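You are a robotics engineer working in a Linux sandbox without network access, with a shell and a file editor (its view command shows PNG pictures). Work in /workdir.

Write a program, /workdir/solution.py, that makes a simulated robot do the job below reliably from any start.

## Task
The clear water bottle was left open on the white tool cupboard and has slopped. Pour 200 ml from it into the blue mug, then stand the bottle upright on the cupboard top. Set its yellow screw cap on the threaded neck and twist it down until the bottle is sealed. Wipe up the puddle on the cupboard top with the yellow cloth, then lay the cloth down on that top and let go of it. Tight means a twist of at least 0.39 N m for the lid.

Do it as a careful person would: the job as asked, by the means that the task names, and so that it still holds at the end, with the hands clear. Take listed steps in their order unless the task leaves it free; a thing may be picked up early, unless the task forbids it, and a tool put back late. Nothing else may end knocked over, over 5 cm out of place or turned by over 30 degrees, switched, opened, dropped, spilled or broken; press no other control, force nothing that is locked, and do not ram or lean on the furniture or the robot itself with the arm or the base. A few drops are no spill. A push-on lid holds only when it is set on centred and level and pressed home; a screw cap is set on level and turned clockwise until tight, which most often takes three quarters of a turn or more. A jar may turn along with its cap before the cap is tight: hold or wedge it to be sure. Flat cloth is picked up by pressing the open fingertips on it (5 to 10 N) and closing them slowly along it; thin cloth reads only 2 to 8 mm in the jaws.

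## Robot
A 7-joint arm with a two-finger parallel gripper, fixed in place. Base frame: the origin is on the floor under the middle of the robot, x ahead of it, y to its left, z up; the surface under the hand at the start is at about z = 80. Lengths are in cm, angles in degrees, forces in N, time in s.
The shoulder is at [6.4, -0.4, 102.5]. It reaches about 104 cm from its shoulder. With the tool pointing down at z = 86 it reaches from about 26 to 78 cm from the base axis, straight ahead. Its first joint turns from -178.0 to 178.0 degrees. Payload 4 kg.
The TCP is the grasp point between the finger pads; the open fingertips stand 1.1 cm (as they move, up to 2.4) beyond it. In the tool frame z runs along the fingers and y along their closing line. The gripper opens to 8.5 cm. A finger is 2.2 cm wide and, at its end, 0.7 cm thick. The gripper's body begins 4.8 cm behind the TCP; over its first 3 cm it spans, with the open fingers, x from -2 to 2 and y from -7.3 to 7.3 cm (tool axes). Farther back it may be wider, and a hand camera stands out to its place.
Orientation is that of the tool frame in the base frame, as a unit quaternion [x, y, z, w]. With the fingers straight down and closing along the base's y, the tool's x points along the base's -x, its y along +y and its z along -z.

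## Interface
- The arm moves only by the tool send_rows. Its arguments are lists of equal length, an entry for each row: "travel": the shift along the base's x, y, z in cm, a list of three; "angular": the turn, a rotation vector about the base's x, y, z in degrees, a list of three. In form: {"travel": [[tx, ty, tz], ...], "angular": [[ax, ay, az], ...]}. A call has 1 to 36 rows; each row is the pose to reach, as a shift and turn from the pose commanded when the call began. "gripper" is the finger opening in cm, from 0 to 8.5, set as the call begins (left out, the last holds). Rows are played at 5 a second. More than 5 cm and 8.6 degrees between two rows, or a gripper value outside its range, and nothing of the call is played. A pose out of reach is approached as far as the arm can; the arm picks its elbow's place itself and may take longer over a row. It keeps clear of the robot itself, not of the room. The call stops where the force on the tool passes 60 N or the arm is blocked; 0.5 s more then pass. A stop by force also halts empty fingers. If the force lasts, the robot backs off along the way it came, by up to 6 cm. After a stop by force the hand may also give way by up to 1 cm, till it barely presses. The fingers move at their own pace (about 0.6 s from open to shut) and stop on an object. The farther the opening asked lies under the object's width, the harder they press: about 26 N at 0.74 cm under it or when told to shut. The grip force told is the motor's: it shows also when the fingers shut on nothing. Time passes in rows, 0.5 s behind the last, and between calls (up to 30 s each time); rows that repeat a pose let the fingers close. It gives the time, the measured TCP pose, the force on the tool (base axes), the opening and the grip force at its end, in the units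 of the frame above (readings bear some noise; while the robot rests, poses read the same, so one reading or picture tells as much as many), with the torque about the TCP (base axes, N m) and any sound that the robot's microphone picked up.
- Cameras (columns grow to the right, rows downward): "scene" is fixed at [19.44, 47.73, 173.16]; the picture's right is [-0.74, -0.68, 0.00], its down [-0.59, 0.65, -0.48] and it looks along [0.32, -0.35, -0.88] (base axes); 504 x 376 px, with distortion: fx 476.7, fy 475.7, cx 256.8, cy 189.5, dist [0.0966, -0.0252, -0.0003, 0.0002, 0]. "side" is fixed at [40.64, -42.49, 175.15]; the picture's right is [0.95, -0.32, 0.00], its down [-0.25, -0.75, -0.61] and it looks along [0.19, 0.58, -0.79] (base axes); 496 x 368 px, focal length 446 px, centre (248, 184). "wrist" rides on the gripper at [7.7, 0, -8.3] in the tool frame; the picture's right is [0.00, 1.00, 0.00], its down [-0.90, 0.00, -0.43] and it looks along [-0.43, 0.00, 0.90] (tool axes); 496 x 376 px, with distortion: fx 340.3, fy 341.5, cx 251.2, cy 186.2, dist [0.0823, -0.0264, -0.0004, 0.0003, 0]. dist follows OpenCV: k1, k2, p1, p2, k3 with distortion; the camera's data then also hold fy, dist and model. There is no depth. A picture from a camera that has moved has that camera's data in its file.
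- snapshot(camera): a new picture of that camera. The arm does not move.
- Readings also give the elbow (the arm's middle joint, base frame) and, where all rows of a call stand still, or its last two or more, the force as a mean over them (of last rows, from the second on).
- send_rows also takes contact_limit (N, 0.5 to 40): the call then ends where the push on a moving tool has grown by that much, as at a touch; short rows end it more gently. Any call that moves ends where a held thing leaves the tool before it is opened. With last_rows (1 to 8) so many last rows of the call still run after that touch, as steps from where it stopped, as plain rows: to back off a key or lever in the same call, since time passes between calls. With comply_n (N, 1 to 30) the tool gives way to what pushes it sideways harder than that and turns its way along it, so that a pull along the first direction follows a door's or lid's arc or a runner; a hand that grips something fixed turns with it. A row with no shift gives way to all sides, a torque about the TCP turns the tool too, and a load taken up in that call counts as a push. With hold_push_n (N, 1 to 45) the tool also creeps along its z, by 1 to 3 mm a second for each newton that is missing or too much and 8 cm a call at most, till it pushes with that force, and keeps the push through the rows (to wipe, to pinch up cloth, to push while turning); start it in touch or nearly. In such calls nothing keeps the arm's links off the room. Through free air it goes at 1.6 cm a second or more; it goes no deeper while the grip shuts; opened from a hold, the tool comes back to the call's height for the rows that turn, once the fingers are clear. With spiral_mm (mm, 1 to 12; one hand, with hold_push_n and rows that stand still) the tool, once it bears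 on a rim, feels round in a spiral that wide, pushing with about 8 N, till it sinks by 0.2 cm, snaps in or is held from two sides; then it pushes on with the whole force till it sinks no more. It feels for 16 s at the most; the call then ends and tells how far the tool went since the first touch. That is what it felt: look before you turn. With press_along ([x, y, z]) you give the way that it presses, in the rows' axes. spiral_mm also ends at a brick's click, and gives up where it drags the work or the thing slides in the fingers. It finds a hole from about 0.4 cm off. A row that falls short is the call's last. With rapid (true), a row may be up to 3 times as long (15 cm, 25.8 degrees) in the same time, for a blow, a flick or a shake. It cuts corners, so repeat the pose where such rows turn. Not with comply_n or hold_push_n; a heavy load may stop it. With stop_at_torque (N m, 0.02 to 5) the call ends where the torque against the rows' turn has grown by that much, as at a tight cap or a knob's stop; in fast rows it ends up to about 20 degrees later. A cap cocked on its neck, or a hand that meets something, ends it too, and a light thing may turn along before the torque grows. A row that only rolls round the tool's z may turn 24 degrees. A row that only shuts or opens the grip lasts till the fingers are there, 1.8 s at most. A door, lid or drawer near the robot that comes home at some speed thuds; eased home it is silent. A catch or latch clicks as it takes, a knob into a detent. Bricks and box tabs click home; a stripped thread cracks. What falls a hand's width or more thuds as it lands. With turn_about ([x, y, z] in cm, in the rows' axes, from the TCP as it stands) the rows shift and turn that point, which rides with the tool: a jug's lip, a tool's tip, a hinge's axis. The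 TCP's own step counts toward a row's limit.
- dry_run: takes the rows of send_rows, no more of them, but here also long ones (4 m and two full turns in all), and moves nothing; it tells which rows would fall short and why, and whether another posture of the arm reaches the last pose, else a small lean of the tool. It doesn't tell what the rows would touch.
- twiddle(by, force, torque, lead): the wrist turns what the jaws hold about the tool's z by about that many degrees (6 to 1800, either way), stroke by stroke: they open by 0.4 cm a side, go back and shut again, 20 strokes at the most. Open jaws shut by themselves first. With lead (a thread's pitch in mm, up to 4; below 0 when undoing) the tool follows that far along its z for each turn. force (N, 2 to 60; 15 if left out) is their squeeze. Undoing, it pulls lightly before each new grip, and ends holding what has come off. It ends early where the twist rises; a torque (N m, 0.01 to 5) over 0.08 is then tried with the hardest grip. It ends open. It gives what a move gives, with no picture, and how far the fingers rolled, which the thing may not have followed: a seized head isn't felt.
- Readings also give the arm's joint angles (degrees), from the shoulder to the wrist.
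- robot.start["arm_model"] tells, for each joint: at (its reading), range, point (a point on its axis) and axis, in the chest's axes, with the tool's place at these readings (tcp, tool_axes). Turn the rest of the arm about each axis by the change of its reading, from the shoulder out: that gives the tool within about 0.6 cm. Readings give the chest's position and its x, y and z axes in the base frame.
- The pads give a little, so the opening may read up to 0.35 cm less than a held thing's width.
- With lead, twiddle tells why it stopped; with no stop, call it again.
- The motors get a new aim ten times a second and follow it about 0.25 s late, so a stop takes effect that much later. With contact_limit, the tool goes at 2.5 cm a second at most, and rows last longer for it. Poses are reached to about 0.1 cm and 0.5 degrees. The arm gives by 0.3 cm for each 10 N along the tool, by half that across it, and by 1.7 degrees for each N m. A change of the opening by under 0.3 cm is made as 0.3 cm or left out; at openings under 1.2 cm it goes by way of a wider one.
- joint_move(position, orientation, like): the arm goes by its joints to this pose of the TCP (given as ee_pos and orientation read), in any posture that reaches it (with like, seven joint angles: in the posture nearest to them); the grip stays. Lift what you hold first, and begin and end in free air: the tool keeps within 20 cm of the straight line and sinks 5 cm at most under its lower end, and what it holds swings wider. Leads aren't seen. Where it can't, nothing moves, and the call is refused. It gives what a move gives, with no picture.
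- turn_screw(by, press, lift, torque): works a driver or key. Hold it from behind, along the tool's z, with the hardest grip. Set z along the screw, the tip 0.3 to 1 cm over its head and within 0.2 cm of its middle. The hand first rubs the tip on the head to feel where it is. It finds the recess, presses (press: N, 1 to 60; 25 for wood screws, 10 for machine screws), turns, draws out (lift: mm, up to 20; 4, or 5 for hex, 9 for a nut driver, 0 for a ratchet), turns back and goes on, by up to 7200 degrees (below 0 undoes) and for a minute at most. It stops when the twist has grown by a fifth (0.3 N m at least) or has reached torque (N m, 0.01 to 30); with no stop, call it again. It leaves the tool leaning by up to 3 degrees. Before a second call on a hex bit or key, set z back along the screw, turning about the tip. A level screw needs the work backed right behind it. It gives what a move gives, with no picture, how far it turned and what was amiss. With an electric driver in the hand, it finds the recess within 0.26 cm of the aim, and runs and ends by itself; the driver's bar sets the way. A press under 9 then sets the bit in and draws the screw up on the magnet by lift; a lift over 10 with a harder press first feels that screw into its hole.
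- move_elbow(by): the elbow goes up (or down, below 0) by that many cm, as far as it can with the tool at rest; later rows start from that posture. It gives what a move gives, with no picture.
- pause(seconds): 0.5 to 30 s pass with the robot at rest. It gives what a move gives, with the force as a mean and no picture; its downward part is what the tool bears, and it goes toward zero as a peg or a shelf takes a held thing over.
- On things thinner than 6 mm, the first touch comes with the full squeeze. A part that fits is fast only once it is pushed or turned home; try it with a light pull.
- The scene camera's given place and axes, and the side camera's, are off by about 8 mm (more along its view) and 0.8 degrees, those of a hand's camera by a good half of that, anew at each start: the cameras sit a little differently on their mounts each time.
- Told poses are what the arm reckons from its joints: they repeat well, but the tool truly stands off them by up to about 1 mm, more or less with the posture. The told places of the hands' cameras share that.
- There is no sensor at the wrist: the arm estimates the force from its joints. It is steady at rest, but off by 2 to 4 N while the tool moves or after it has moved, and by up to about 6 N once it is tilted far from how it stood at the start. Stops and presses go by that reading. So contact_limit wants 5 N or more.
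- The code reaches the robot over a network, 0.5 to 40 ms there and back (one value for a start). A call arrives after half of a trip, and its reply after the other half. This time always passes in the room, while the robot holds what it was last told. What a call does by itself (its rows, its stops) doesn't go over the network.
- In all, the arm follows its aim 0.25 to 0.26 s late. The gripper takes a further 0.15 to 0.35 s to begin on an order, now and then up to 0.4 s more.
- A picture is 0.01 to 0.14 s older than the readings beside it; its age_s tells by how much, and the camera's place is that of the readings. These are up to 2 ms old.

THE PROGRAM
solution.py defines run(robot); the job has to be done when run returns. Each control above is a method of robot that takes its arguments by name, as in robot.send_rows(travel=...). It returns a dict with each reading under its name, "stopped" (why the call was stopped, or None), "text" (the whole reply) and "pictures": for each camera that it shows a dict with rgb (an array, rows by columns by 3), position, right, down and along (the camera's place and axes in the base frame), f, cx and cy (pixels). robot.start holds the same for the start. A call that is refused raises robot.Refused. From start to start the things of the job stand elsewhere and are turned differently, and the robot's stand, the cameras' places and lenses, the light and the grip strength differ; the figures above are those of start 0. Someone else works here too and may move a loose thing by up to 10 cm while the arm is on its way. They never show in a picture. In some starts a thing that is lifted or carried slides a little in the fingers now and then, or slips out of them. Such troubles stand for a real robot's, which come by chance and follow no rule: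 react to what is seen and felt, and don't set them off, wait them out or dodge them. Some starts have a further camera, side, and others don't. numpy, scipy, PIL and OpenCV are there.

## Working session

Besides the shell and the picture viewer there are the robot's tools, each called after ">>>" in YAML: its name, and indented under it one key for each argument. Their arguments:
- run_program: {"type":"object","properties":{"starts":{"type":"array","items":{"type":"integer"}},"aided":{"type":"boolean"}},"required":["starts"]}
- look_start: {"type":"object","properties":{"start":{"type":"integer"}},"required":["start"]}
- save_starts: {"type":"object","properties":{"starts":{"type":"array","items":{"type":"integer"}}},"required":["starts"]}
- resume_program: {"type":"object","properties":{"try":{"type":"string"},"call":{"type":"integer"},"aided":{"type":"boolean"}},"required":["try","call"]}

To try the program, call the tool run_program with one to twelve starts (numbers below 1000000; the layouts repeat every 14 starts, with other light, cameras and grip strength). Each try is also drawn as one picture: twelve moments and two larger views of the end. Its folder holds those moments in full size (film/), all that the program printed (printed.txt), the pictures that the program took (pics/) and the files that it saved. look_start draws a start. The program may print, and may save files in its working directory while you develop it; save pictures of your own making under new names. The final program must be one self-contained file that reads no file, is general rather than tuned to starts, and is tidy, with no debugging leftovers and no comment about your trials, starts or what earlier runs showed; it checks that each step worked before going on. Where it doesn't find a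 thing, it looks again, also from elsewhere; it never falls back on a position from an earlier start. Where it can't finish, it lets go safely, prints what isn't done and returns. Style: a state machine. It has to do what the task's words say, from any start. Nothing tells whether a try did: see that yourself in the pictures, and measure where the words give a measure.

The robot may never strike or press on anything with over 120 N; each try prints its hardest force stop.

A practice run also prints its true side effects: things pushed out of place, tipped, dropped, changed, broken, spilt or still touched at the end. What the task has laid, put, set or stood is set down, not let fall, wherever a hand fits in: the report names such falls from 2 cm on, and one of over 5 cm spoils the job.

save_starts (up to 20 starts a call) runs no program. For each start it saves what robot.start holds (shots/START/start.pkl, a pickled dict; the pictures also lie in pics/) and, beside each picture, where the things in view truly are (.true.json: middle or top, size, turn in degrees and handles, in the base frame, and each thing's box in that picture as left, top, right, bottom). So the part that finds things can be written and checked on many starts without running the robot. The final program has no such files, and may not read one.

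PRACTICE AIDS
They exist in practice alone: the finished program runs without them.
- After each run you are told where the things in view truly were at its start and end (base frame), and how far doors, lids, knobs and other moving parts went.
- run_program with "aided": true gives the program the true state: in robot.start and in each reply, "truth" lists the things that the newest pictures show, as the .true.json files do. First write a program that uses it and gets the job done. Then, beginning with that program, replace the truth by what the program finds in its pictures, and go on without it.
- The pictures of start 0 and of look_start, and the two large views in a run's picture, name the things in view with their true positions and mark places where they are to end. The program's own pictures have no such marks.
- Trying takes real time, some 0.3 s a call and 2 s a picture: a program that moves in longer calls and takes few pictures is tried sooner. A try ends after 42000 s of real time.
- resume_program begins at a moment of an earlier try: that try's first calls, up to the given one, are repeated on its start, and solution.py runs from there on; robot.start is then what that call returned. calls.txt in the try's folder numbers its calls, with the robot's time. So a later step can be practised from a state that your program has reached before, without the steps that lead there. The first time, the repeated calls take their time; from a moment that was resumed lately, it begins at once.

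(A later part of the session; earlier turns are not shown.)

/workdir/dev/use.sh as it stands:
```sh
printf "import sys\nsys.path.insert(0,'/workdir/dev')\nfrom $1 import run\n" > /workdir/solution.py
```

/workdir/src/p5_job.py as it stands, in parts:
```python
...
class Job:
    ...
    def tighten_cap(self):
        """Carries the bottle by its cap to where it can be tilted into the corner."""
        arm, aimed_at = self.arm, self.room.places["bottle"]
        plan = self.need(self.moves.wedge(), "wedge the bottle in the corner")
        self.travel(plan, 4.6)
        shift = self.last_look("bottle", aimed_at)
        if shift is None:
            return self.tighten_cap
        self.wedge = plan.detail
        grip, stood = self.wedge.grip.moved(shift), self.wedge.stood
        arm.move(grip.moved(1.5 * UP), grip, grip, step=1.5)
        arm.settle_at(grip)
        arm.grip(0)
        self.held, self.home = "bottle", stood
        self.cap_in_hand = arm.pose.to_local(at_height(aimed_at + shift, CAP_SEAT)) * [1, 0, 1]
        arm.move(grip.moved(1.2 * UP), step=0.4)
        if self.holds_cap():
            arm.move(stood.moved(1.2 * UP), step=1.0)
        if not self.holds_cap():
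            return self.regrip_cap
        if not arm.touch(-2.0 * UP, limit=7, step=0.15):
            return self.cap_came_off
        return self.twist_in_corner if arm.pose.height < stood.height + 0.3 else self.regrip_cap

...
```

>>> run_program:
  starts: [2002,2003,2004,2005,2006,2007,2008]

```text
start 2002: the program ran to its end; ended at 436 s after 242 calls; force stops 0; side effects: none; picture: runs/061_start2002/film.png
truly, at the start (base frame, cm): water bottle middle [65.1, 31.9, 90.6], turned 70.0 degrees; mug middle [52.3, 46.0, 84.7], turned -53.0 degrees; tool cupboard top top [64.8, 11.0, 80.0], turned -45.0 degrees; microfibre cloth middle [42.5, 23.0, 80.3], its own corners [[58.9, 22.7, 80.5], [43.4, 38.9, 80.3], [27.0, 23.4, 80.4], [42.4, 7.2, 80.3]], 100% lying open
truly, at the end (base frame, cm): water bottle middle [63.3, 29.6, 90.6], turned -49.0 degrees; mug middle [52.3, 46.0, 84.7], turned -53.0 degrees; tool cupboard top top [64.8, 11.0, 80.0], turned -45.0 degrees; microfibre cloth middle [41.9, 23.2, 81.8], its own corners [[44.4, 21.7, 80.3], [38.8, 27.7, 80.3], [30.9, 24.4, 80.4], [41.0, 17.1, 80.3]], 37% lying open; top left parts cabinet drawer middle [72.5, 18.2, 103.4], slid to 0.0 (shut 0.0, open 12.5); nut middle [71.7, 15.6, 91.3], turned -110.0 degrees; middle left parts cabinet drawer middle [72.5, 18.2, 93.7], slid to 0.0 (shut 0.0, open 12.5); lid middle [63.3, 29.6, 101.0], turned 23.0 degrees; top second parts cabinet drawer middle [79.4, 11.3, 103.4], slid to 0.0 (shut 0.0, open 12.5); washer middle [78.6, 8.8, 91.0], turned -110.0 degrees; middle second parts cabinet drawer middle [79.4, 11.3, 93.7], slid to 0.0 (shut 0.0, open 12.5); nut middle [71.7, 15.6, 81.6], turned -110.0 degrees; bottom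 left parts cabinet drawer middle [72.5, 18.2, 84.0], slid to 0.0 (shut 0.0, open 12.5); masking tape middle [72.8, -12.0, 81.2], turned 135.0 degrees; bottom second parts cabinet drawer middle [79.4, 11.3, 84.0], slid to 0.0 (shut 0.0, open 12.5); washer middle [78.6, 8.8, 81.3], turned -110.0 degrees
truly, parts that move: top left parts cabinet drawer slides from 0 (shut) to 125 (open) mm: 0 at the start, 0 to 0 on the way, 0 at the end; middle left parts cabinet drawer slides from 0 (shut) to 125 (open) mm: 0 at the start, 0 to 0 on the way, 0 at the end; top second parts cabinet drawer slides from 0 (shut) to 125 (open) mm: 0 at the start, 0 to 0 on the way, 0 at the end; middle second parts cabinet drawer slides from 0 (shut) to 125 (open) mm: 0 at the start, 0 to 0 on the way, 0 at the end; top third parts cabinet drawer slides from 0 (shut) to 125 (open) mm: 0 at the start, 0 to 0 on the way, 0 at the end; bottom left parts cabinet drawer slides from 0 (shut) to 125 (open) mm: 0 at the start, 0 to 0 on the way, 0 at the end; middle third parts cabinet drawer slides from 0 (shut) to 125 (open) mm: 0 at the start, 0 to 0 on the way, 0 at the end; bottom second parts cabinet drawer slides from 0 (shut) to 125 (open) mm: 0 at the start, 0 to 0 on the way, 0 at the end
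The mug holds 204 ml.
The cap took a twist of 0.53 N m.
The job is done.

start 2003: the program ran to its end; ended at 408 s after 227 calls; force stops 0; side effects: none; picture: runs/061_start2003/film.png
truly, at the start (base frame, cm): water bottle middle [65.7, 32.0, 90.6], turned -65.0 degrees; mug middle [52.6, 42.4, 84.7], turned 0.0 degrees; tool cupboard top top [64.8, 11.0, 80.0], turned -45.0 degrees; microfibre cloth middle [42.5, 23.0, 80.3], its own corners [[58.9, 22.7, 80.5], [43.4, 38.9, 80.3], [27.0, 23.4, 80.4], [42.4, 7.2, 80.3]], 100% lying open; top left parts cabinet drawer middle [72.5, 18.2, 103.4], slid to 0.0 (shut 0.0, open 12.5); middle left parts cabinet drawer middle [72.5, 18.2, 93.7], slid to 0.0 (shut 0.0, open 12.5)
truly, at the end (base frame, cm): water bottle middle [63.1, 29.4, 90.6], turned 97.0 degrees; mug middle [52.6, 42.4, 84.7], turned 0.0 degrees; tool cupboard top top [64.8, 11.0, 80.0], turned -45.0 degrees; microfibre cloth middle [42.3, 23.2, 81.6], its own corners [[50.0, 25.6, 80.5], [38.3, 29.0, 80.3], [36.3, 26.8, 80.3], [39.9, 19.9, 80.2]], 34% lying open; top left parts cabinet drawer middle [72.5, 18.2, 103.4], slid to 0.0 (shut 0.0, open 12.5); middle left parts cabinet drawer middle [72.5, 18.2, 93.7], slid to 0.0 (shut 0.0, open 12.5); lid middle [63.1, 29.4, 101.0], turned 4.0 degrees; top second parts cabinet drawer middle [79.4, 11.3, 103.4], slid to 0.0 (shut 0.0, open 12.5); middle second parts cabinet drawer middle [79.4, 11.3, 93.7], slid to 0.0 (shut 0.0, open 12.5); nut middle [71.7, 15.6, 81.6], turned -110.0 degrees; bottom left parts cabinet drawer middle [72.5, 18.2, 84.0], slid to 0.0 (shut 0.0, open 12.5); masking tape middle [72.8, -12.0, 81.2], turned 135.0 degrees; bottom second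 parts cabinet drawer middle [79.4, 11.3, 84.0], slid to 0.0 (shut 0.0, open 12.5); washer middle [78.6, 8.8, 81.3], turned -110.0 degrees; top third parts cabinet drawer middle [86.2, 4.4, 103.4], slid to 0.0 (shut 0.0, open 12.5); middle third parts cabinet drawer middle [86.2, 4.4, 93.7], slid to 0.0 (shut 0.0, open 12.5)
truly, parts that move: top left parts cabinet drawer slides from 0 (shut) to 125 (open) mm: 0 at the start, 0 to 0 on the way, 0 at the end; middle left parts cabinet drawer slides from 0 (shut) to 125 (open) mm: 0 at the start, 0 to 0 on the way, 0 at the end; top second parts cabinet drawer slides from 0 (shut) to 125 (open) mm: 0 at the start, 0 to 0 on the way, 0 at the end; middle second parts cabinet drawer slides from 0 (shut) to 125 (open) mm: 0 at the start, 0 to 0 on the way, 0 at the end; top third parts cabinet drawer slides from 0 (shut) to 125 (open) mm: 0 at the start, 0 to 0 on the way, 0 at the end; bottom left parts cabinet drawer slides from 0 (shut) to 125 (open) mm: 0 at the start, 0 to 0 on the way, 0 at the end; middle third parts cabinet drawer slides from 0 (shut) to 125 (open) mm: 0 at the start, 0 to 0 on the way, 0 at the end; bottom second parts cabinet drawer slides from 0 (shut) to 125 (open) mm: 0 at the start, 0 to 0 on the way, 0 at the end
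The mug holds 202 ml.
The cap took a twist of 0.57 N m.
The job is done.

start 2004: the program ran to its end; ended at 447 s after 275 calls; force stops 0; side effects: none; picture: runs/061_start2004/film.png
truly, at the start (base frame, cm): water bottle middle [88.0, 18.0, 90.6], turned 70.0 degrees; mug middle [73.5, 34.3, 84.7], turned -71.0 degrees; tool cupboard top top [86.0, 4.0, 80.0], turned -45.0 degrees; microfibre cloth middle [63.7, 15.9, 80.3], its own corners [[80.1, 15.7, 80.5], [64.6, 31.9, 80.3], [48.2, 16.3, 80.4], [63.6, 0.1, 80.3]], 100% lying open
truly, at the end (base frame, cm): water bottle middle [84.2, 23.0, 90.6], turned -95.0 degrees; mug middle [73.5, 34.3, 84.7], turned -71.0 degrees; tool cupboard top top [86.0, 4.0, 80.0], turned -45.0 degrees; microfibre cloth middle [62.8, 16.5, 81.7], its own corners [[68.2, 14.6, 80.4], [62.9, 20.0, 80.6], [55.6, 22.1, 80.3], [61.9, 5.2, 80.3]], 36% lying open; masking tape middle [94.0, -19.1, 81.2], turned 135.0 degrees; top left parts cabinet drawer middle [93.7, 11.1, 103.4], slid to 0.0 (shut 0.0, open 12.5); middle left parts cabinet drawer middle [93.7, 11.1, 93.7], slid to 0.0 (shut 0.0, open 12.5); top second parts cabinet drawer middle [100.6, 4.2, 103.4], slid to 0.0 (shut 0.0, open 12.5); middle second parts cabinet drawer middle [100.6, 4.2, 93.7], slid to 0.0 (shut 0.0, open 12.5); nut middle [92.9, 8.6, 81.6], turned -110.0 degrees; lid middle [84.2, 23.0, 101.0], turned 94.0 degrees; bottom left parts cabinet drawer middle [93.7, 11.1, 84.0], slid to 0.0 (shut 0.0, open 12.5); top third parts cabinet drawer middle [107.5, -2.6, 103.4], slid to 0.0 (shut 0.0, open 12.5); washer middle [99.8, 1.7, 81.3], turned -110.0 degrees; bottom second parts cabinet drawer middle [100.6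, 4.2, 84.0], slid to 0.0 (shut 0.0, open 12.5); middle third parts cabinet drawer middle [107.5, -2.6, 93.7], slid to 0.0 (shut 0.0, open 12.5)
truly, parts that move: top left parts cabinet drawer slides from 0 (shut) to 125 (open) mm: 0 at the start, 0 to 0 on the way, 0 at the end; middle left parts cabinet drawer slides from 0 (shut) to 125 (open) mm: 0 at the start, 0 to 0 on the way, 0 at the end; top second parts cabinet drawer slides from 0 (shut) to 125 (open) mm: 0 at the start, 0 to 0 on the way, 0 at the end; middle second parts cabinet drawer slides from 0 (shut) to 125 (open) mm: 0 at the start, 0 to 0 on the way, 0 at the end; bottom left parts cabinet drawer slides from 0 (shut) to 125 (open) mm: 0 at the start, 0 to 0 on the way, 0 at the end; top third parts cabinet drawer slides from 0 (shut) to 125 (open) mm: 0 at the start, 0 to 0 on the way, 0 at the end; bottom second parts cabinet drawer slides from 0 (shut) to 125 (open) mm: 0 at the start, 0 to 0 on the way, 0 at the end; middle third parts cabinet drawer slides from 0 (shut) to 125 (open) mm: 0 at the start, 0 to 0 on the way, 0 at the end
The mug holds 207 ml.
The cap took a twist of 0.42 N m.
The job is done.

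start 2005: the program ran to its end; ended at 408 s after 229 calls; force stops 0; side effects: none; picture: runs/061_start2005/film.png
truly, at the start (base frame, cm): water bottle middle [60.6, 31.2, 90.6], turned -95.0 degrees; mug middle [47.4, 46.4, 84.7], turned -9.0 degrees; tool cupboard top top [61.2, 14.6, 80.0], turned -45.0 degrees; microfibre cloth middle [39.0, 26.5, 80.3], its own corners [[55.3, 26.3, 80.5], [39.9, 42.5, 80.3], [23.4, 26.9, 80.4], [38.9, 10.7, 80.3]], 100% lying open
truly, at the end (base frame, cm): water bottle middle [59.5, 32.7, 90.6], turned 98.0 degrees; mug middle [47.4, 46.4, 84.7], turned -9.0 degrees; tool cupboard top top [61.2, 14.6, 80.0], turned -45.0 degrees; microfibre cloth middle [35.0, 24.8, 82.0], its own corners [[40.6, 24.9, 80.2], [31.4, 27.4, 80.6], [25.4, 28.6, 80.3], [34.3, 17.5, 80.5]], 30% lying open; top left parts cabinet drawer middle [69.0, 21.7, 103.4], slid to 0.0 (shut 0.0, open 12.5); middle left parts cabinet drawer middle [69.0, 21.7, 93.7], slid to 0.0 (shut 0.0, open 12.5); lid middle [59.5, 32.7, 101.0], turned 20.0 degrees; top second parts cabinet drawer middle [75.9, 14.8, 103.4], slid to 0.0 (shut 0.0, open 12.5); middle second parts cabinet drawer middle [75.9, 14.8, 93.7], slid to 0.0 (shut 0.0, open 12.5); nut middle [68.2, 19.2, 81.6], turned -110.0 degrees; bottom left parts cabinet drawer middle [69.0, 21.7, 84.0], slid to 0.0 (shut 0.0, open 12.5); masking tape middle [69.3, -8.5, 81.2], turned 135.0 degrees; bottom second parts cabinet drawer middle [75.9, 14.8, 84.0], slid to 0.0 (shut 0.0, open 12.5); washer middle [75.0, 12.3, 81.3], turned -110.0 degrees; top third parts cabinet drawer middle [82.7, 8.0, 103.4], slid to 0.0 (shut 0.0, open 12.5); middle third parts cabinet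 drawer middle [82.7, 8.0, 93.7], slid to 0.0 (shut 0.0, open 12.5)
truly, parts that move: top left parts cabinet drawer slides from 0 (shut) to 125 (open) mm: 0 at the start, 0 to 0 on the way, 0 at the end; top second parts cabinet drawer slides from 0 (shut) to 125 (open) mm: 0 at the start, 0 to 0 on the way, 0 at the end; middle left parts cabinet drawer slides from 0 (shut) to 125 (open) mm: 0 at the start, 0 to 0 on the way, 0 at the end; middle second parts cabinet drawer slides from 0 (shut) to 125 (open) mm: 0 at the start, 0 to 0 on the way, 0 at the end; top third parts cabinet drawer slides from 0 (shut) to 125 (open) mm: 0 at the start, 0 to 0 on the way, 0 at the end; bottom left parts cabinet drawer slides from 0 (shut) to 125 (open) mm: 0 at the start, 0 to 0 on the way, 0 at the end; middle third parts cabinet drawer slides from 0 (shut) to 125 (open) mm: 0 at the start, 0 to 0 on the way, 0 at the end; bottom second parts cabinet drawer slides from 0 (shut) to 125 (open) mm: 0 at the start, 0 to 0 on the way, 0 at the end
The mug holds 198 ml.
The cap took a twist of 1.05 N m.
The job is done.

start 2006: the program ran to its end; ended at 475 s after 259 calls; force stops 0; side effects: none; picture: runs/061_start2006/film.png
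truly, at the start (base frame, cm): water bottle middle [57.6, 32.0, 90.6], turned 70.0 degrees; mug middle [44.0, 38.8, 84.7], turned 140.0 degrees; tool cupboard top top [61.2, 7.5, 80.0], turned -45.0 degrees; microfibre cloth middle [39.0, 19.4, 80.3], its own corners [[55.3, 19.2, 80.5], [39.9, 35.4, 80.3], [23.4, 19.9, 80.4], [38.9, 3.7, 80.3]], 100% lying open; top left parts cabinet drawer middle [69.0, 14.6, 103.4], slid to 0.0 (shut 0.0, open 12.5); top second parts cabinet drawer middle [75.9, 7.8, 103.4], slid to 0.0 (shut 0.0, open 12.5); lid middle [55.2, 7.1, 80.6], turned 135.0 degrees; middle left parts cabinet drawer middle [69.0, 14.6, 93.7], slid to 0.0 (shut 0.0, open 12.5); nut middle [68.2, 12.1, 91.3], turned -110.0 degrees
truly, at the end (base frame, cm): water bottle middle [59.6, 25.6, 90.6], turned -100.0 degrees; mug middle [44.0, 38.8, 84.7], turned 140.0 degrees; tool cupboard top top [61.2, 7.5, 80.0], turned -45.0 degrees; microfibre cloth middle [36.2, 18.5, 81.7], its own corners [[41.7, 19.6, 80.3], [33.0, 24.9, 80.3], [31.6, 21.5, 80.2], [35.5, 11.6, 80.3]], 31% lying open; top left parts cabinet drawer middle [69.0, 14.6, 103.4], slid to 0.0 (shut 0.0, open 12.5); middle left parts cabinet drawer middle [69.0, 14.6, 93.7], slid to 0.0 (shut 0.0, open 12.5); lid middle [59.6, 25.6, 101.0], turned 133.0 degrees; top second parts cabinet drawer middle [75.9, 7.8, 103.4], slid to 0.0 (shut 0.0, open 12.5); washer middle [75.0, 5.2, 91.0], turned -110.0 degrees; middle second parts cabinet drawer middle [75.9, 7.8, 93.7], slid to 0.0 (shut 0.0, open 12.5); nut middle [68.2, 12.1, 81.6], turned -110.0 degrees; bottom left parts cabinet drawer middle [69.0, 14.6, 84.0], slid to 0.0 (shut 0.0, open 12.5); bottom second parts cabinet drawer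 middle [75.9, 7.8, 84.0], slid to 0.0 (shut 0.0, open 12.5); washer middle [75.0, 5.2, 81.3], turned -110.0 degrees; masking tape middle [69.3, -15.6, 81.2], turned 135.0 degrees; top third parts cabinet drawer middle [82.7, 0.9, 103.4], slid to 0.0 (shut 0.0, open 12.5)
truly, parts that move: top left parts cabinet drawer slides from 0 (shut) to 125 (open) mm: 0 at the start, 0 to 0 on the way, 0 at the end; top second parts cabinet drawer slides from 0 (shut) to 125 (open) mm: 0 at the start, 0 to 0 on the way, 0 at the end; middle left parts cabinet drawer slides from 0 (shut) to 125 (open) mm: 0 at the start, 0 to 0 on the way, 0 at the end; middle second parts cabinet drawer slides from 0 (shut) to 125 (open) mm: 0 at the start, 0 to 0 on the way, 0 at the end; top third parts cabinet drawer slides from 0 (shut) to 125 (open) mm: 0 at the start, 0 to 0 on the way, 0 at the end; bottom left parts cabinet drawer slides from 0 (shut) to 125 (open) mm: 0 at the start, 0 to 0 on the way, 0 at the end; middle third parts cabinet drawer slides from 0 (shut) to 125 (open) mm: 0 at the start, 0 to 0 on the way, 0 at the end; bottom second parts cabinet drawer slides from 0 (shut) to 125 (open) mm: 0 at the start, 0 to 0 on the way, 0 at the end
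The mug holds 202 ml.
The cap took a twist of 0.65 N m.
The job is done.

start 2007: the program ran to its end; ended at 430 s after 235 calls; force stops 0; side effects: none; picture: runs/061_start2007/film.png
truly, at the start (base frame, cm): water bottle middle [59.0, 33.6, 90.6], turned 63.0 degrees; mug middle [51.3, 46.3, 84.7], turned -18.0 degrees; tool cupboard top top [64.8, 11.0, 80.0], turned -45.0 degrees; microfibre cloth middle [42.5, 23.0, 80.3], its own corners [[58.9, 22.7, 80.5], [43.4, 38.9, 80.3], [27.0, 23.4, 80.4], [42.4, 7.2, 80.3]], 100% lying open; top left parts cabinet drawer middle [72.5, 18.2, 103.4], slid to 0.0 (shut 0.0, open 12.5); middle left parts cabinet drawer middle [72.5, 18.2, 93.7], slid to 0.0 (shut 0.0, open 12.5); lid middle [58.7, 10.6, 80.6], turned 135.0 degrees; nut middle [71.7, 15.6, 91.3], turned -110.0 degrees; top second parts cabinet drawer middle [79.4, 11.3, 103.4], slid to 0.0 (shut 0.0, open 12.5); bottom left parts cabinet drawer middle [72.5, 18.2, 84.0], slid to 0.0 (shut 0.0, open 12.5); middle second parts cabinet drawer middle [79.4, 11.3, 93.7], slid to 0.0 (shut 0.0, open 12.5)
truly, at the end (base frame, cm): water bottle middle [62.8, 29.7, 90.6], turned -117.0 degrees; mug middle [51.3, 46.3, 84.7], turned -18.0 degrees; tool cupboard top top [64.8, 11.0, 80.0], turned -45.0 degrees; microfibre cloth middle [42.0, 23.7, 82.0], its own corners [[47.3, 23.9, 80.5], [40.3, 32.4, 80.5], [38.6, 29.7, 80.7], [38.8, 17.4, 80.2]], 27% lying open; top left parts cabinet drawer middle [72.5, 18.2, 103.4], slid to 0.0 (shut 0.0, open 12.5); nut middle [71.7, 15.6, 91.3], turned -110.0 degrees; middle left parts cabinet drawer middle [72.5, 18.2, 93.7], slid to 0.0 (shut 0.0, open 12.5); lid middle [62.8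, 29.7, 101.0], turned 17.0 degrees; top second parts cabinet drawer middle [79.4, 11.3, 103.4], slid to 0.0 (shut 0.0, open 12.5); middle second parts cabinet drawer middle [79.4, 11.3, 93.7], slid to 0.0 (shut 0.0, open 12.5); nut middle [71.7, 15.6, 81.6], turned -110.0 degrees; bottom left parts cabinet drawer middle [72.5, 18.2, 84.0], slid to 0.0 (shut 0.0, open 12.5); masking tape middle [72.8, -12.0, 81.2], turned 135.0 degrees; bottom second parts cabinet drawer middle [79.4, 11.3, 84.0], slid to 0.0 (shut 0.0, open 12.5); washer middle [78.6, 8.8, 81.3], turned -110.0 degrees; top third parts cabinet drawer middle [86.2, 4.4, 103.4], slid to 0.0 (shut 0.0, open 12.5)
truly, parts that move: top left parts cabinet drawer slides from 0 (shut) to 125 (open) mm: 0 at the start, 0 to 0 on the way, 0 at the end; middle left parts cabinet drawer slides from 0 (shut) to 125 (open) mm: 0 at the start, 0 to 0 on the way, 0 at the end; top second parts cabinet drawer slides from 0 (shut) to 125 (open) mm: 0 at the start, 0 to 0 on the way, 0 at the end; bottom left parts cabinet drawer slides from 0 (shut) to 125 (open) mm: 0 at the start, 0 to 0 on the way, 0 at the end; middle second parts cabinet drawer slides from 0 (shut) to 125 (open) mm: 0 at the start, 0 to 0 on the way, 0 at the end; top third parts cabinet drawer slides from 0 (shut) to 125 (open) mm: 0 at the start, 0 to 0 on the way, 0 at the end; middle third parts cabinet drawer slides from 0 (shut) to 125 (open) mm: 0 at the start, 0 to 0 on the way, 0 at the end; bottom second parts cabinet drawer slides from 0 (shut) to 125 (open) mm: 0 at the start, 0 to 0 on the way, 0 at the end
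The mug holds 195 ml.
The cap took a twist of 0.54 N m.
The job is done.

start 2008: the program ran to its end; ended at 496 s after 275 calls; force stops 0; side effects: none; picture: runs/061_start2008/film.png
truly, at the start (base frame, cm): water bottle middle [61.9, 21.5, 90.6], turned 62.0 degrees; mug middle [53.3, 30.9, 84.7], turned -69.0 degrees; tool cupboard top top [64.8, 4.0, 80.0], turned -45.0 degrees; microfibre cloth middle [42.5, 15.9, 80.3], its own corners [[58.9, 15.7, 80.5], [43.4, 31.9, 80.3], [27.0, 16.3, 80.4], [42.4, 0.1, 80.3]], 100% lying open; top left parts cabinet drawer middle [72.5, 11.1, 103.4], slid to 0.0 (shut 0.0, open 12.5); lid middle [58.7, 3.5, 80.6], turned 135.0 degrees; top second parts cabinet drawer middle [79.4, 4.2, 103.4], slid to 0.0 (shut 0.0, open 12.5); nut middle [71.7, 8.6, 91.3], turned -110.0 degrees; middle left parts cabinet drawer middle [72.5, 11.1, 93.7], slid to 0.0 (shut 0.0, open 12.5); middle second parts cabinet drawer middle [79.4, 4.2, 93.7], slid to 0.0 (shut 0.0, open 12.5); masking tape middle [72.8, -19.1, 81.2], turned 135.0 degrees; top third parts cabinet drawer middle [86.2, -2.6, 103.4], slid to 0.0 (shut 0.0, open 12.5)
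truly, at the end (base frame, cm): water bottle middle [62.5, 21.0, 90.6], turned -121.0 degrees; mug middle [53.3, 30.9, 84.7], turned -68.0 degrees; tool cupboard top top [64.8, 4.0, 80.0], turned -45.0 degrees; microfibre cloth middle [40.5, 14.2, 82.0], its own corners [[45.8, 16.6, 80.3], [40.5, 22.6, 80.3], [36.6, 20.5, 80.4], [40.2, 8.5, 80.3]], 27% lying open; masking tape middle [72.8, -19.1, 81.2], turned 135.0 degrees; top left parts cabinet drawer middle [72.5, 11.1, 103.4], slid to 0.0 (shut 0.0, open 12.5); middle left parts cabinet drawer middle [72.5, 11.1, 93.7], slid to 0.0 (shut 0.0, open 12.5); top second parts cabinet drawer middle [79.4, 4.2, 103.4], slid to 0.0 (shut 0.0, open 12.5); middle second parts cabinet drawer middle [79.4, 4.2, 93.7], slid to 0.0 (shut 0.0, open 12.5); lid middle [62.5, 21.0, 101.0], turned -4.0 degrees; nut middle [71.7, 8.6, 81.6], turned -110.0 degrees; bottom left parts cabinet drawer middle [72.5, 11.1, 84.0], slid to 0.0 (shut 0.0, open 12.5); top third parts cabinet drawer middle [86.2, -2.6, 103.4], slid to 0.0 (shut 0.0, open 12.5); washer middle [78.6, 1.7, 81.3], turned -110.0 degrees; bottom second parts cabinet drawer middle [79.4, 4.2, 84.0], slid to 0.0 (shut 0.0, open 12.5); middle third parts cabinet drawer middle [86.2, -2.6, 93.7], slid to 0.0 (shut 0.0, open 12.5)
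truly, parts that move: top left parts cabinet drawer slides from 0 (shut) to 125 (open) mm: 0 at the start, 0 to 0 on the way, 0 at the end; top second parts cabinet drawer slides from 0 (shut) to 125 (open) mm: 0 at the start, 0 to 0 on the way, 0 at the end; middle left parts cabinet drawer slides from 0 (shut) to 125 (open) mm: 0 at the start, 0 to 0 on the way, 0 at the end; middle second parts cabinet drawer slides from 0 (shut) to 125 (open) mm: 0 at the start, 0 to 0 on the way, 0 at the end; top third parts cabinet drawer slides from 0 (shut) to 125 (open) mm: 0 at the start, 0 to 0 on the way, 0 at the end; bottom left parts cabinet drawer slides from 0 (shut) to 125 (open) mm: 0 at the start, 0 to 0 on the way, 0 at the end; middle third parts cabinet drawer slides from 0 (shut) to 125 (open) mm: 0 at the start, 0 to 0 on the way, 0 at the end; bottom second parts cabinet drawer slides from 0 (shut) to 125 (open) mm: 0 at the start, 0 to 0 on the way, 0 at the end
The mug holds 197 ml.
The cap took a twist of 0.56 N m.
The job is done.
```

```bash
cd /workdir; python3 - <<'E'
import cv2,numpy as np,glob
ims=[]
for f in sorted(glob.glob('runs/061_*/film.png')):
    im=cv2.imread(f)[600:1000,40:600]; im=cv2.resize(im,(448,320),interpolation=cv2.INTER_AREA); cv2.putText(im,f[14:18],(14,20),0,0.7,(0,0,255),2); ims.append(im)
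while len(ims)%4: ims.append(ims[0]*0)
cv2.imwrite('view/e.png',np.vstack([np.hstack(ims[i:i+4]) for i in range(0,len(ims),4)]))
E
for f in runs/04[29]*/log.txt runs/05[0-4]*/log.txt runs/060*/log.txt; do echo $(echo $f | cut -d/ -f2) $(grep -o "twist [0-9.]* squeeze [0-9]*\|^thread_cap.*REL [-0-9.]*\|^tighten_cap.*REL [-0-9.]*\|^twist_in.*REL [-0-9.]*" $f | sed 's/#.*REL//; s/_cap//; s/_in_corner//'); done
```

```text
042_start11 thread -153.0 tighten -153.0 twist 0.42 squeeze 36 twist -137.0
042_start20
042_start22 thread 49.0 tighten 50.0 twist 0.43 squeeze 37 twist 64.0
042_start26 thread 146.0 tighten 146.0 twist 0.48 squeeze 36 twist 169.0
042_start31 thread 56.0 tighten 56.0 twist 0.79 squeeze 43 twist 81.0
042_start9
049_start20 thread -141.0 thread 103.0 tighten 103.0 twist 0.53 squeeze 30 twist 119.0
049_start4 thread -120.0 tighten -120.0 twist 0.68 squeeze 27 twist -105.0
049_start5 thread -150.0 tighten -150.0 twist 0.46 squeeze 30 twist -136.0
049_start9 thread -129.0 tighten -129.0 twist 0.67 squeeze 34 twist -109.0
050_start5 thread -150.0
051_start5 thread -150.0
052_start43 thread 77.0 tighten 77.0 twist 0.56 squeeze 28 twist 94.0
052_start44 thread 155.0 tighten 155.0 twist 0.71 squeeze 41 twist 171.0
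052_start49 thread 149.0 tighten 149.0 twist 0.51 squeeze 32 twist 164.0
052_start50 thread 72.0 tighten 72.0 twist 0.67 squeeze 36 twist 91.0
052_start52 thread -100.0 tighten -100.0 twist 0.47 squeeze 30 twist -85.0
052_start55 thread 154.0 tighten 154.0 twist 0.44 squeeze 29 twist 170.0
054_start1034 thread 146.0 tighten 146.0 twist 0.63 squeeze 32 twist 161.0
060_start57 thread -17.0 tighten -17.0 twist 0.52 squeeze 29 twist -2.0
```

View /workdir/view/e.png

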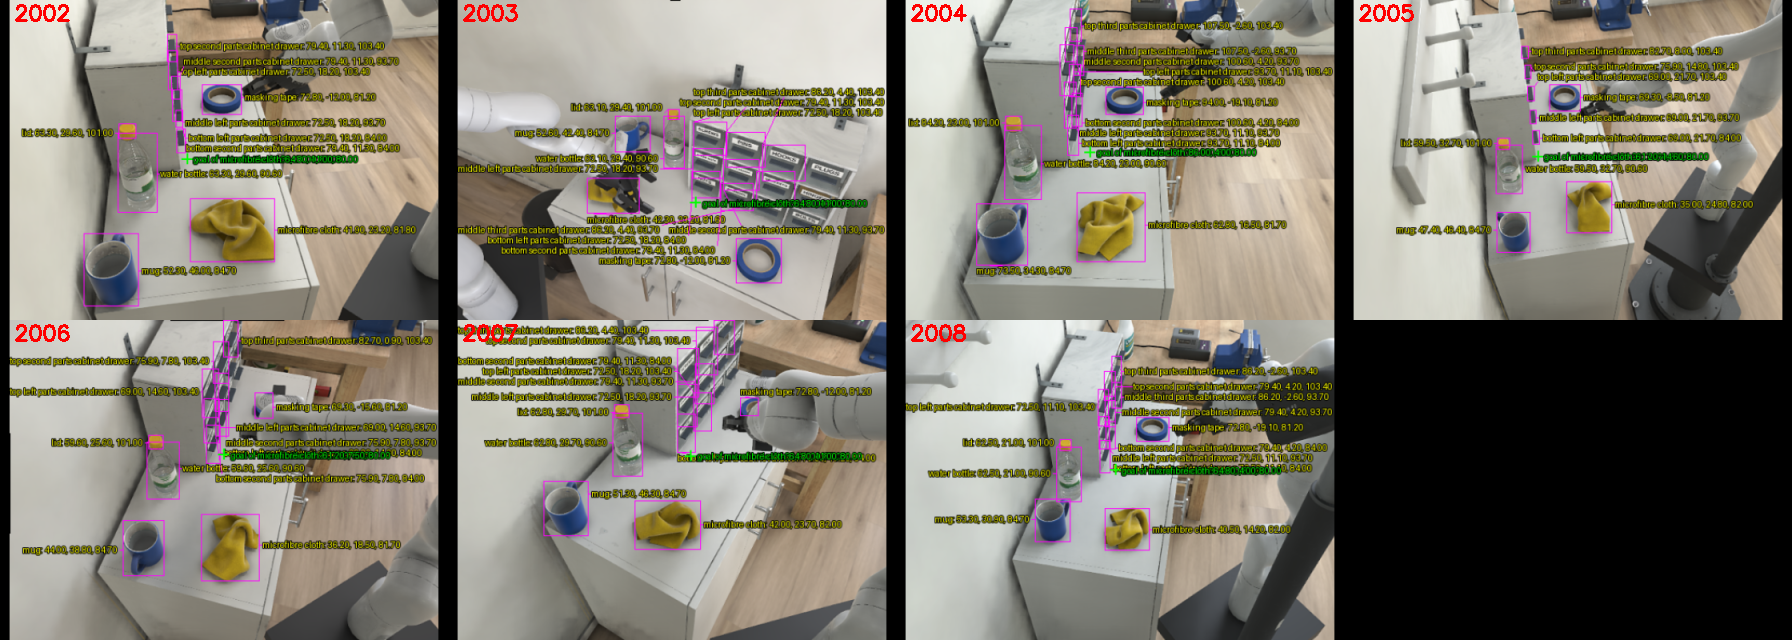

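```bash
cd /workdir; sh dev/use.sh stage1; cat dev/t_twist2.py | head -30
```

```text
import sys,glob,os,re; sys.path[:0]=['/workdir/dev','/workdir/src']
from p5_job import *; from calls import load
rows=[]
for d in sorted(glob.glob('runs/0[34]*'))+sorted(glob.glob('runs/0[5-9]*')):
    run=os.path.basename(d)
    if not os.path.exists(d+'/calls.pkl'): continue
    try: cs=load(run)['calls']
    except Exception: continue
    tw=[];P=[];un=[];F=[];ax=None;sq=0
    for c in cs:
        if c['state']=='twist_in_corner' and c['call']=='send_rows':
            k=c['args']
            if 'press_along' in k:
                ax=np.array(k['press_along']); sq=c['grasp_force']
                (P if len(k['travel'])==12 else tw).append(-np.dot(c['wrist_torque'],ax))
                if len(k['travel'])!=12: F.append(-np.dot(c['force'],ax))
            elif ax is not None and len(k['travel']) in(2,9): un.append(-np.dot(c['wrist_torque'],ax))
    if not tw or not un: continue
    log=open(d+'/log.txt').read()
    a=re.findall(r'thread_cap .*REL (-?[\d.]+)',log); b=re.findall(r'twist_in_corner .*REL (-?[\d.]+)',log)
    dr=(float(b[-1])-float(a[-1])+180)%360-180 if a and b else np.nan
    print('%-12s sq %2.0f n %d Fmean %.0f Fmax %.0f  T-un %.2f  T-P %.2f  c %.4f  dREL %.0f'%(run,sq,len(tw),np.mean(F),max(F),np.mean(tw)-np.mean(un),np.mean(tw)-np.mean(P),(np.mean(tw)-np.mean(un))/np.mean(F),dr))
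```

>>> run_program:
  starts: [2004]
  aided: true

```text
start 2004: the program ran to its end; ended at 444 s after 271 calls; force stops 0; side effects: none; picture: runs/062_start2004/film.png
truly, at the start (base frame, cm): water bottle middle [88.0, 18.0, 90.6], turned 70.0 degrees; mug middle [73.5, 34.3, 84.7], turned -71.0 degrees; tool cupboard top top [86.0, 4.0, 80.0], turned -45.0 degrees; microfibre cloth middle [63.7, 15.9, 80.3], its own corners [[80.1, 15.7, 80.5], [64.6, 31.9, 80.3], [48.2, 16.3, 80.4], [63.6, 0.1, 80.3]], 100% lying open
truly, at the end (base frame, cm): water bottle middle [84.7, 23.4, 90.6], turned -82.0 degrees; mug middle [73.5, 34.3, 84.7], turned -71.0 degrees; tool cupboard top top [86.0, 4.0, 80.0], turned -45.0 degrees; microfibre cloth middle [62.7, 16.3, 81.5], its own corners [[67.5, 14.8, 80.2], [64.5, 20.8, 80.9], [55.2, 22.5, 80.3], [59.1, 7.5, 80.6]], 39% lying open; masking tape middle [94.0, -19.1, 81.2], turned 135.0 degrees; top left parts cabinet drawer middle [93.7, 11.1, 103.4], slid to 0.0 (shut 0.0, open 12.5); middle left parts cabinet drawer middle [93.7, 11.1, 93.7], slid to 0.0 (shut 0.0, open 12.5); top second parts cabinet drawer middle [100.6, 4.2, 103.4], slid to 0.0 (shut 0.0, open 12.5); middle second parts cabinet drawer middle [100.6, 4.2, 93.7], slid to 0.0 (shut 0.0, open 12.5); nut middle [92.9, 8.6, 81.6], turned -110.0 degrees; bottom left parts cabinet drawer middle [93.7, 11.1, 84.0], slid to 0.0 (shut 0.0, open 12.5); lid middle [84.7, 23.4, 101.0], turned 121.0 degrees; top third parts cabinet drawer middle [107.5, -2.6, 103.4], slid to 0.0 (shut 0.0, open 12.5); washer middle [99.8, 1.7, 81.3], turned -110.0 degrees; bottom second parts cabinet drawer middle [100.6, 4.2, 84.0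], slid to 0.0 (shut 0.0, open 12.5); middle third parts cabinet drawer middle [107.5, -2.6, 93.7], slid to 0.0 (shut 0.0, open 12.5)
truly, parts that move: top left parts cabinet drawer slides from 0 (shut) to 125 (open) mm: 0 at the start, 0 to 0 on the way, 0 at the end; middle left parts cabinet drawer slides from 0 (shut) to 125 (open) mm: 0 at the start, 0 to 0 on the way, 0 at the end; top second parts cabinet drawer slides from 0 (shut) to 125 (open) mm: 0 at the start, 0 to 0 on the way, 0 at the end; middle second parts cabinet drawer slides from 0 (shut) to 125 (open) mm: 0 at the start, 0 to 0 on the way, 0 at the end; bottom left parts cabinet drawer slides from 0 (shut) to 125 (open) mm: 0 at the start, 0 to 0 on the way, 0 at the end; top third parts cabinet drawer slides from 0 (shut) to 125 (open) mm: 0 at the start, 0 to 0 on the way, 0 at the end; bottom second parts cabinet drawer slides from 0 (shut) to 125 (open) mm: 0 at the start, 0 to 0 on the way, 0 at the end; middle third parts cabinet drawer slides from 0 (shut) to 125 (open) mm: 0 at the start, 0 to 0 on the way, 0 at the end
The mug holds 210 ml.
The cap took a twist of 0.51 N m.
The job is done.
survey / take_bottle / pour / stand_bottle / check_mug / take_bottle / pour / stand_bottle / check_mug / take_cap / set_cap / cap_is_on / thread_cap / tighten_cap / twist_in_corner / check_puddle / take_cloth / wipe / lay_cloth / check_top
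```

```bash
cd /workdir; cp solution_061.py solution.py; grep "twist\|thread\|set_cap\|flow\|ML" runs/062_start2004/log.txt | cut -c1-140 | sed 's/mug 0...//; s/tape 0...//; s/bottle 0...//'; python3 dev/t_twist2.py | tail -32
```

```text
   flow poured 173 fill 327
pour #21-44 t=65 cpu=1 |   cap 0.10 ML 173 left 154 inhand [0.24 0.02 0.14]
check_mug #53-60 t=87 cpu=1 |   cap 0.09  ML 164 left 155
   flow poured 35 fill 144
pour #71-95 t=132 cpu=1 |   cap 0.11 ML 199 left 108 inhand [-0.16  0.11 -0.04]
check_mug #112-116 t=160 cpu=1 |   cap 0.11  ML 210 left 108
set_cap #125-136 t=189 cpu=0 |    REL -101.0 lid z 101.3
thread_cap #140-201 t=286 cpu=1 |    REL 143.0 lid z 101.0
   twist 0.51 squeeze 33
twist_in_corner #210-227 t=342 cpu=0 |    REL 157.0 lid z 101.0
039_start0   sq 26 n 5 Fmean 25 Fmax 29  T-un 0.32  T-P 0.29  c 0.0124  dREL 16
039_start2   sq 35 n 6 Fmean 24 Fmax 27  T-un 0.32  T-P 0.27  c 0.0131  dREL 13
039_start3   sq 44 n 6 Fmean 26 Fmax 28  T-un 0.40  T-P 0.36  c 0.0154  dREL 18
039_start6   sq 37 n 6 Fmean 26 Fmax 29  T-un 0.36  T-P 0.31  c 0.0142  dREL 16
042_start11  sq 37 n 2 Fmean 28 Fmax 29  T-un 0.46  T-P 0.35  c 0.0164  dREL 16
042_start22  sq 37 n 2 Fmean 28 Fmax 29  T-un 0.45  T-P 0.40  c 0.0159  dREL 15
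042_start26  sq 37 n 5 Fmean 32 Fmax 36  T-un 0.48  T-P 0.42  c 0.0152  dREL 23
042_start31  sq 43 n 6 Fmean 35 Fmax 41  T-un 0.64  T-P 0.69  c 0.0181  dREL 25
049_start20  sq 30 n 6 Fmean 27 Fmax 30  T-un 0.46  T-P 0.35  c 0.0175  dREL 16
049_start4   sq 27 n 6 Fmean 24 Fmax 29  T-un 0.47  T-P 0.36  c 0.0190  dREL 15
049_start5   sq 30 n 6 Fmean 27 Fmax 29  T-un 0.55  T-P 0.37  c 0.0201  dREL 14
049_start9   sq 34 n 5 Fmean 33 Fmax 38  T-un 0.42  T-P 0.43  c 0.0127  dREL 20
052_start43  sq 28 n 6 Fmean 27 Fmax 30  T-un 0.42  T-P 0.42  c 0.0158  dREL 17
052_start44  sq 40 n 2 Fmean 30 Fmax 31  T-un 0.54  T-P 0.43  c 0.0177  dREL 16
052_start49  sq 32 n 3 Fmean 28 Fmax 28  T-un 0.45  T-P 0.41  c 0.0162  dREL 15
052_start50  sq 36 n 5 Fmean 32 Fmax 36  T-un 0.56  T-P 0.52  c 0.0177  dREL 19
052_start52  sq 30 n 4 Fmean 27 Fmax 30  T-un 0.33  T-P 0.34  c 0.0125  dREL 15
052_start55  sq 29 n 6 Fmean 26 Fmax 31  T-un 0.41  T-P 0.38  c 0.0156  dREL 16
054_start1034 sq 32 n 4 Fmean 26 Fmax 28  T-un 0.45  T-P 0.45  c 0.0176  dREL 15
060_start57  sq 29 n 5 Fmean 27 Fmax 31  T-un 0.37  T-P 0.39  c 0.0138  dREL 15
062_start2004 sq 33 n 2 Fmean 25 Fmax 26  T-un 0.37  T-P 0.42  c 0.0143  dREL 14
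```

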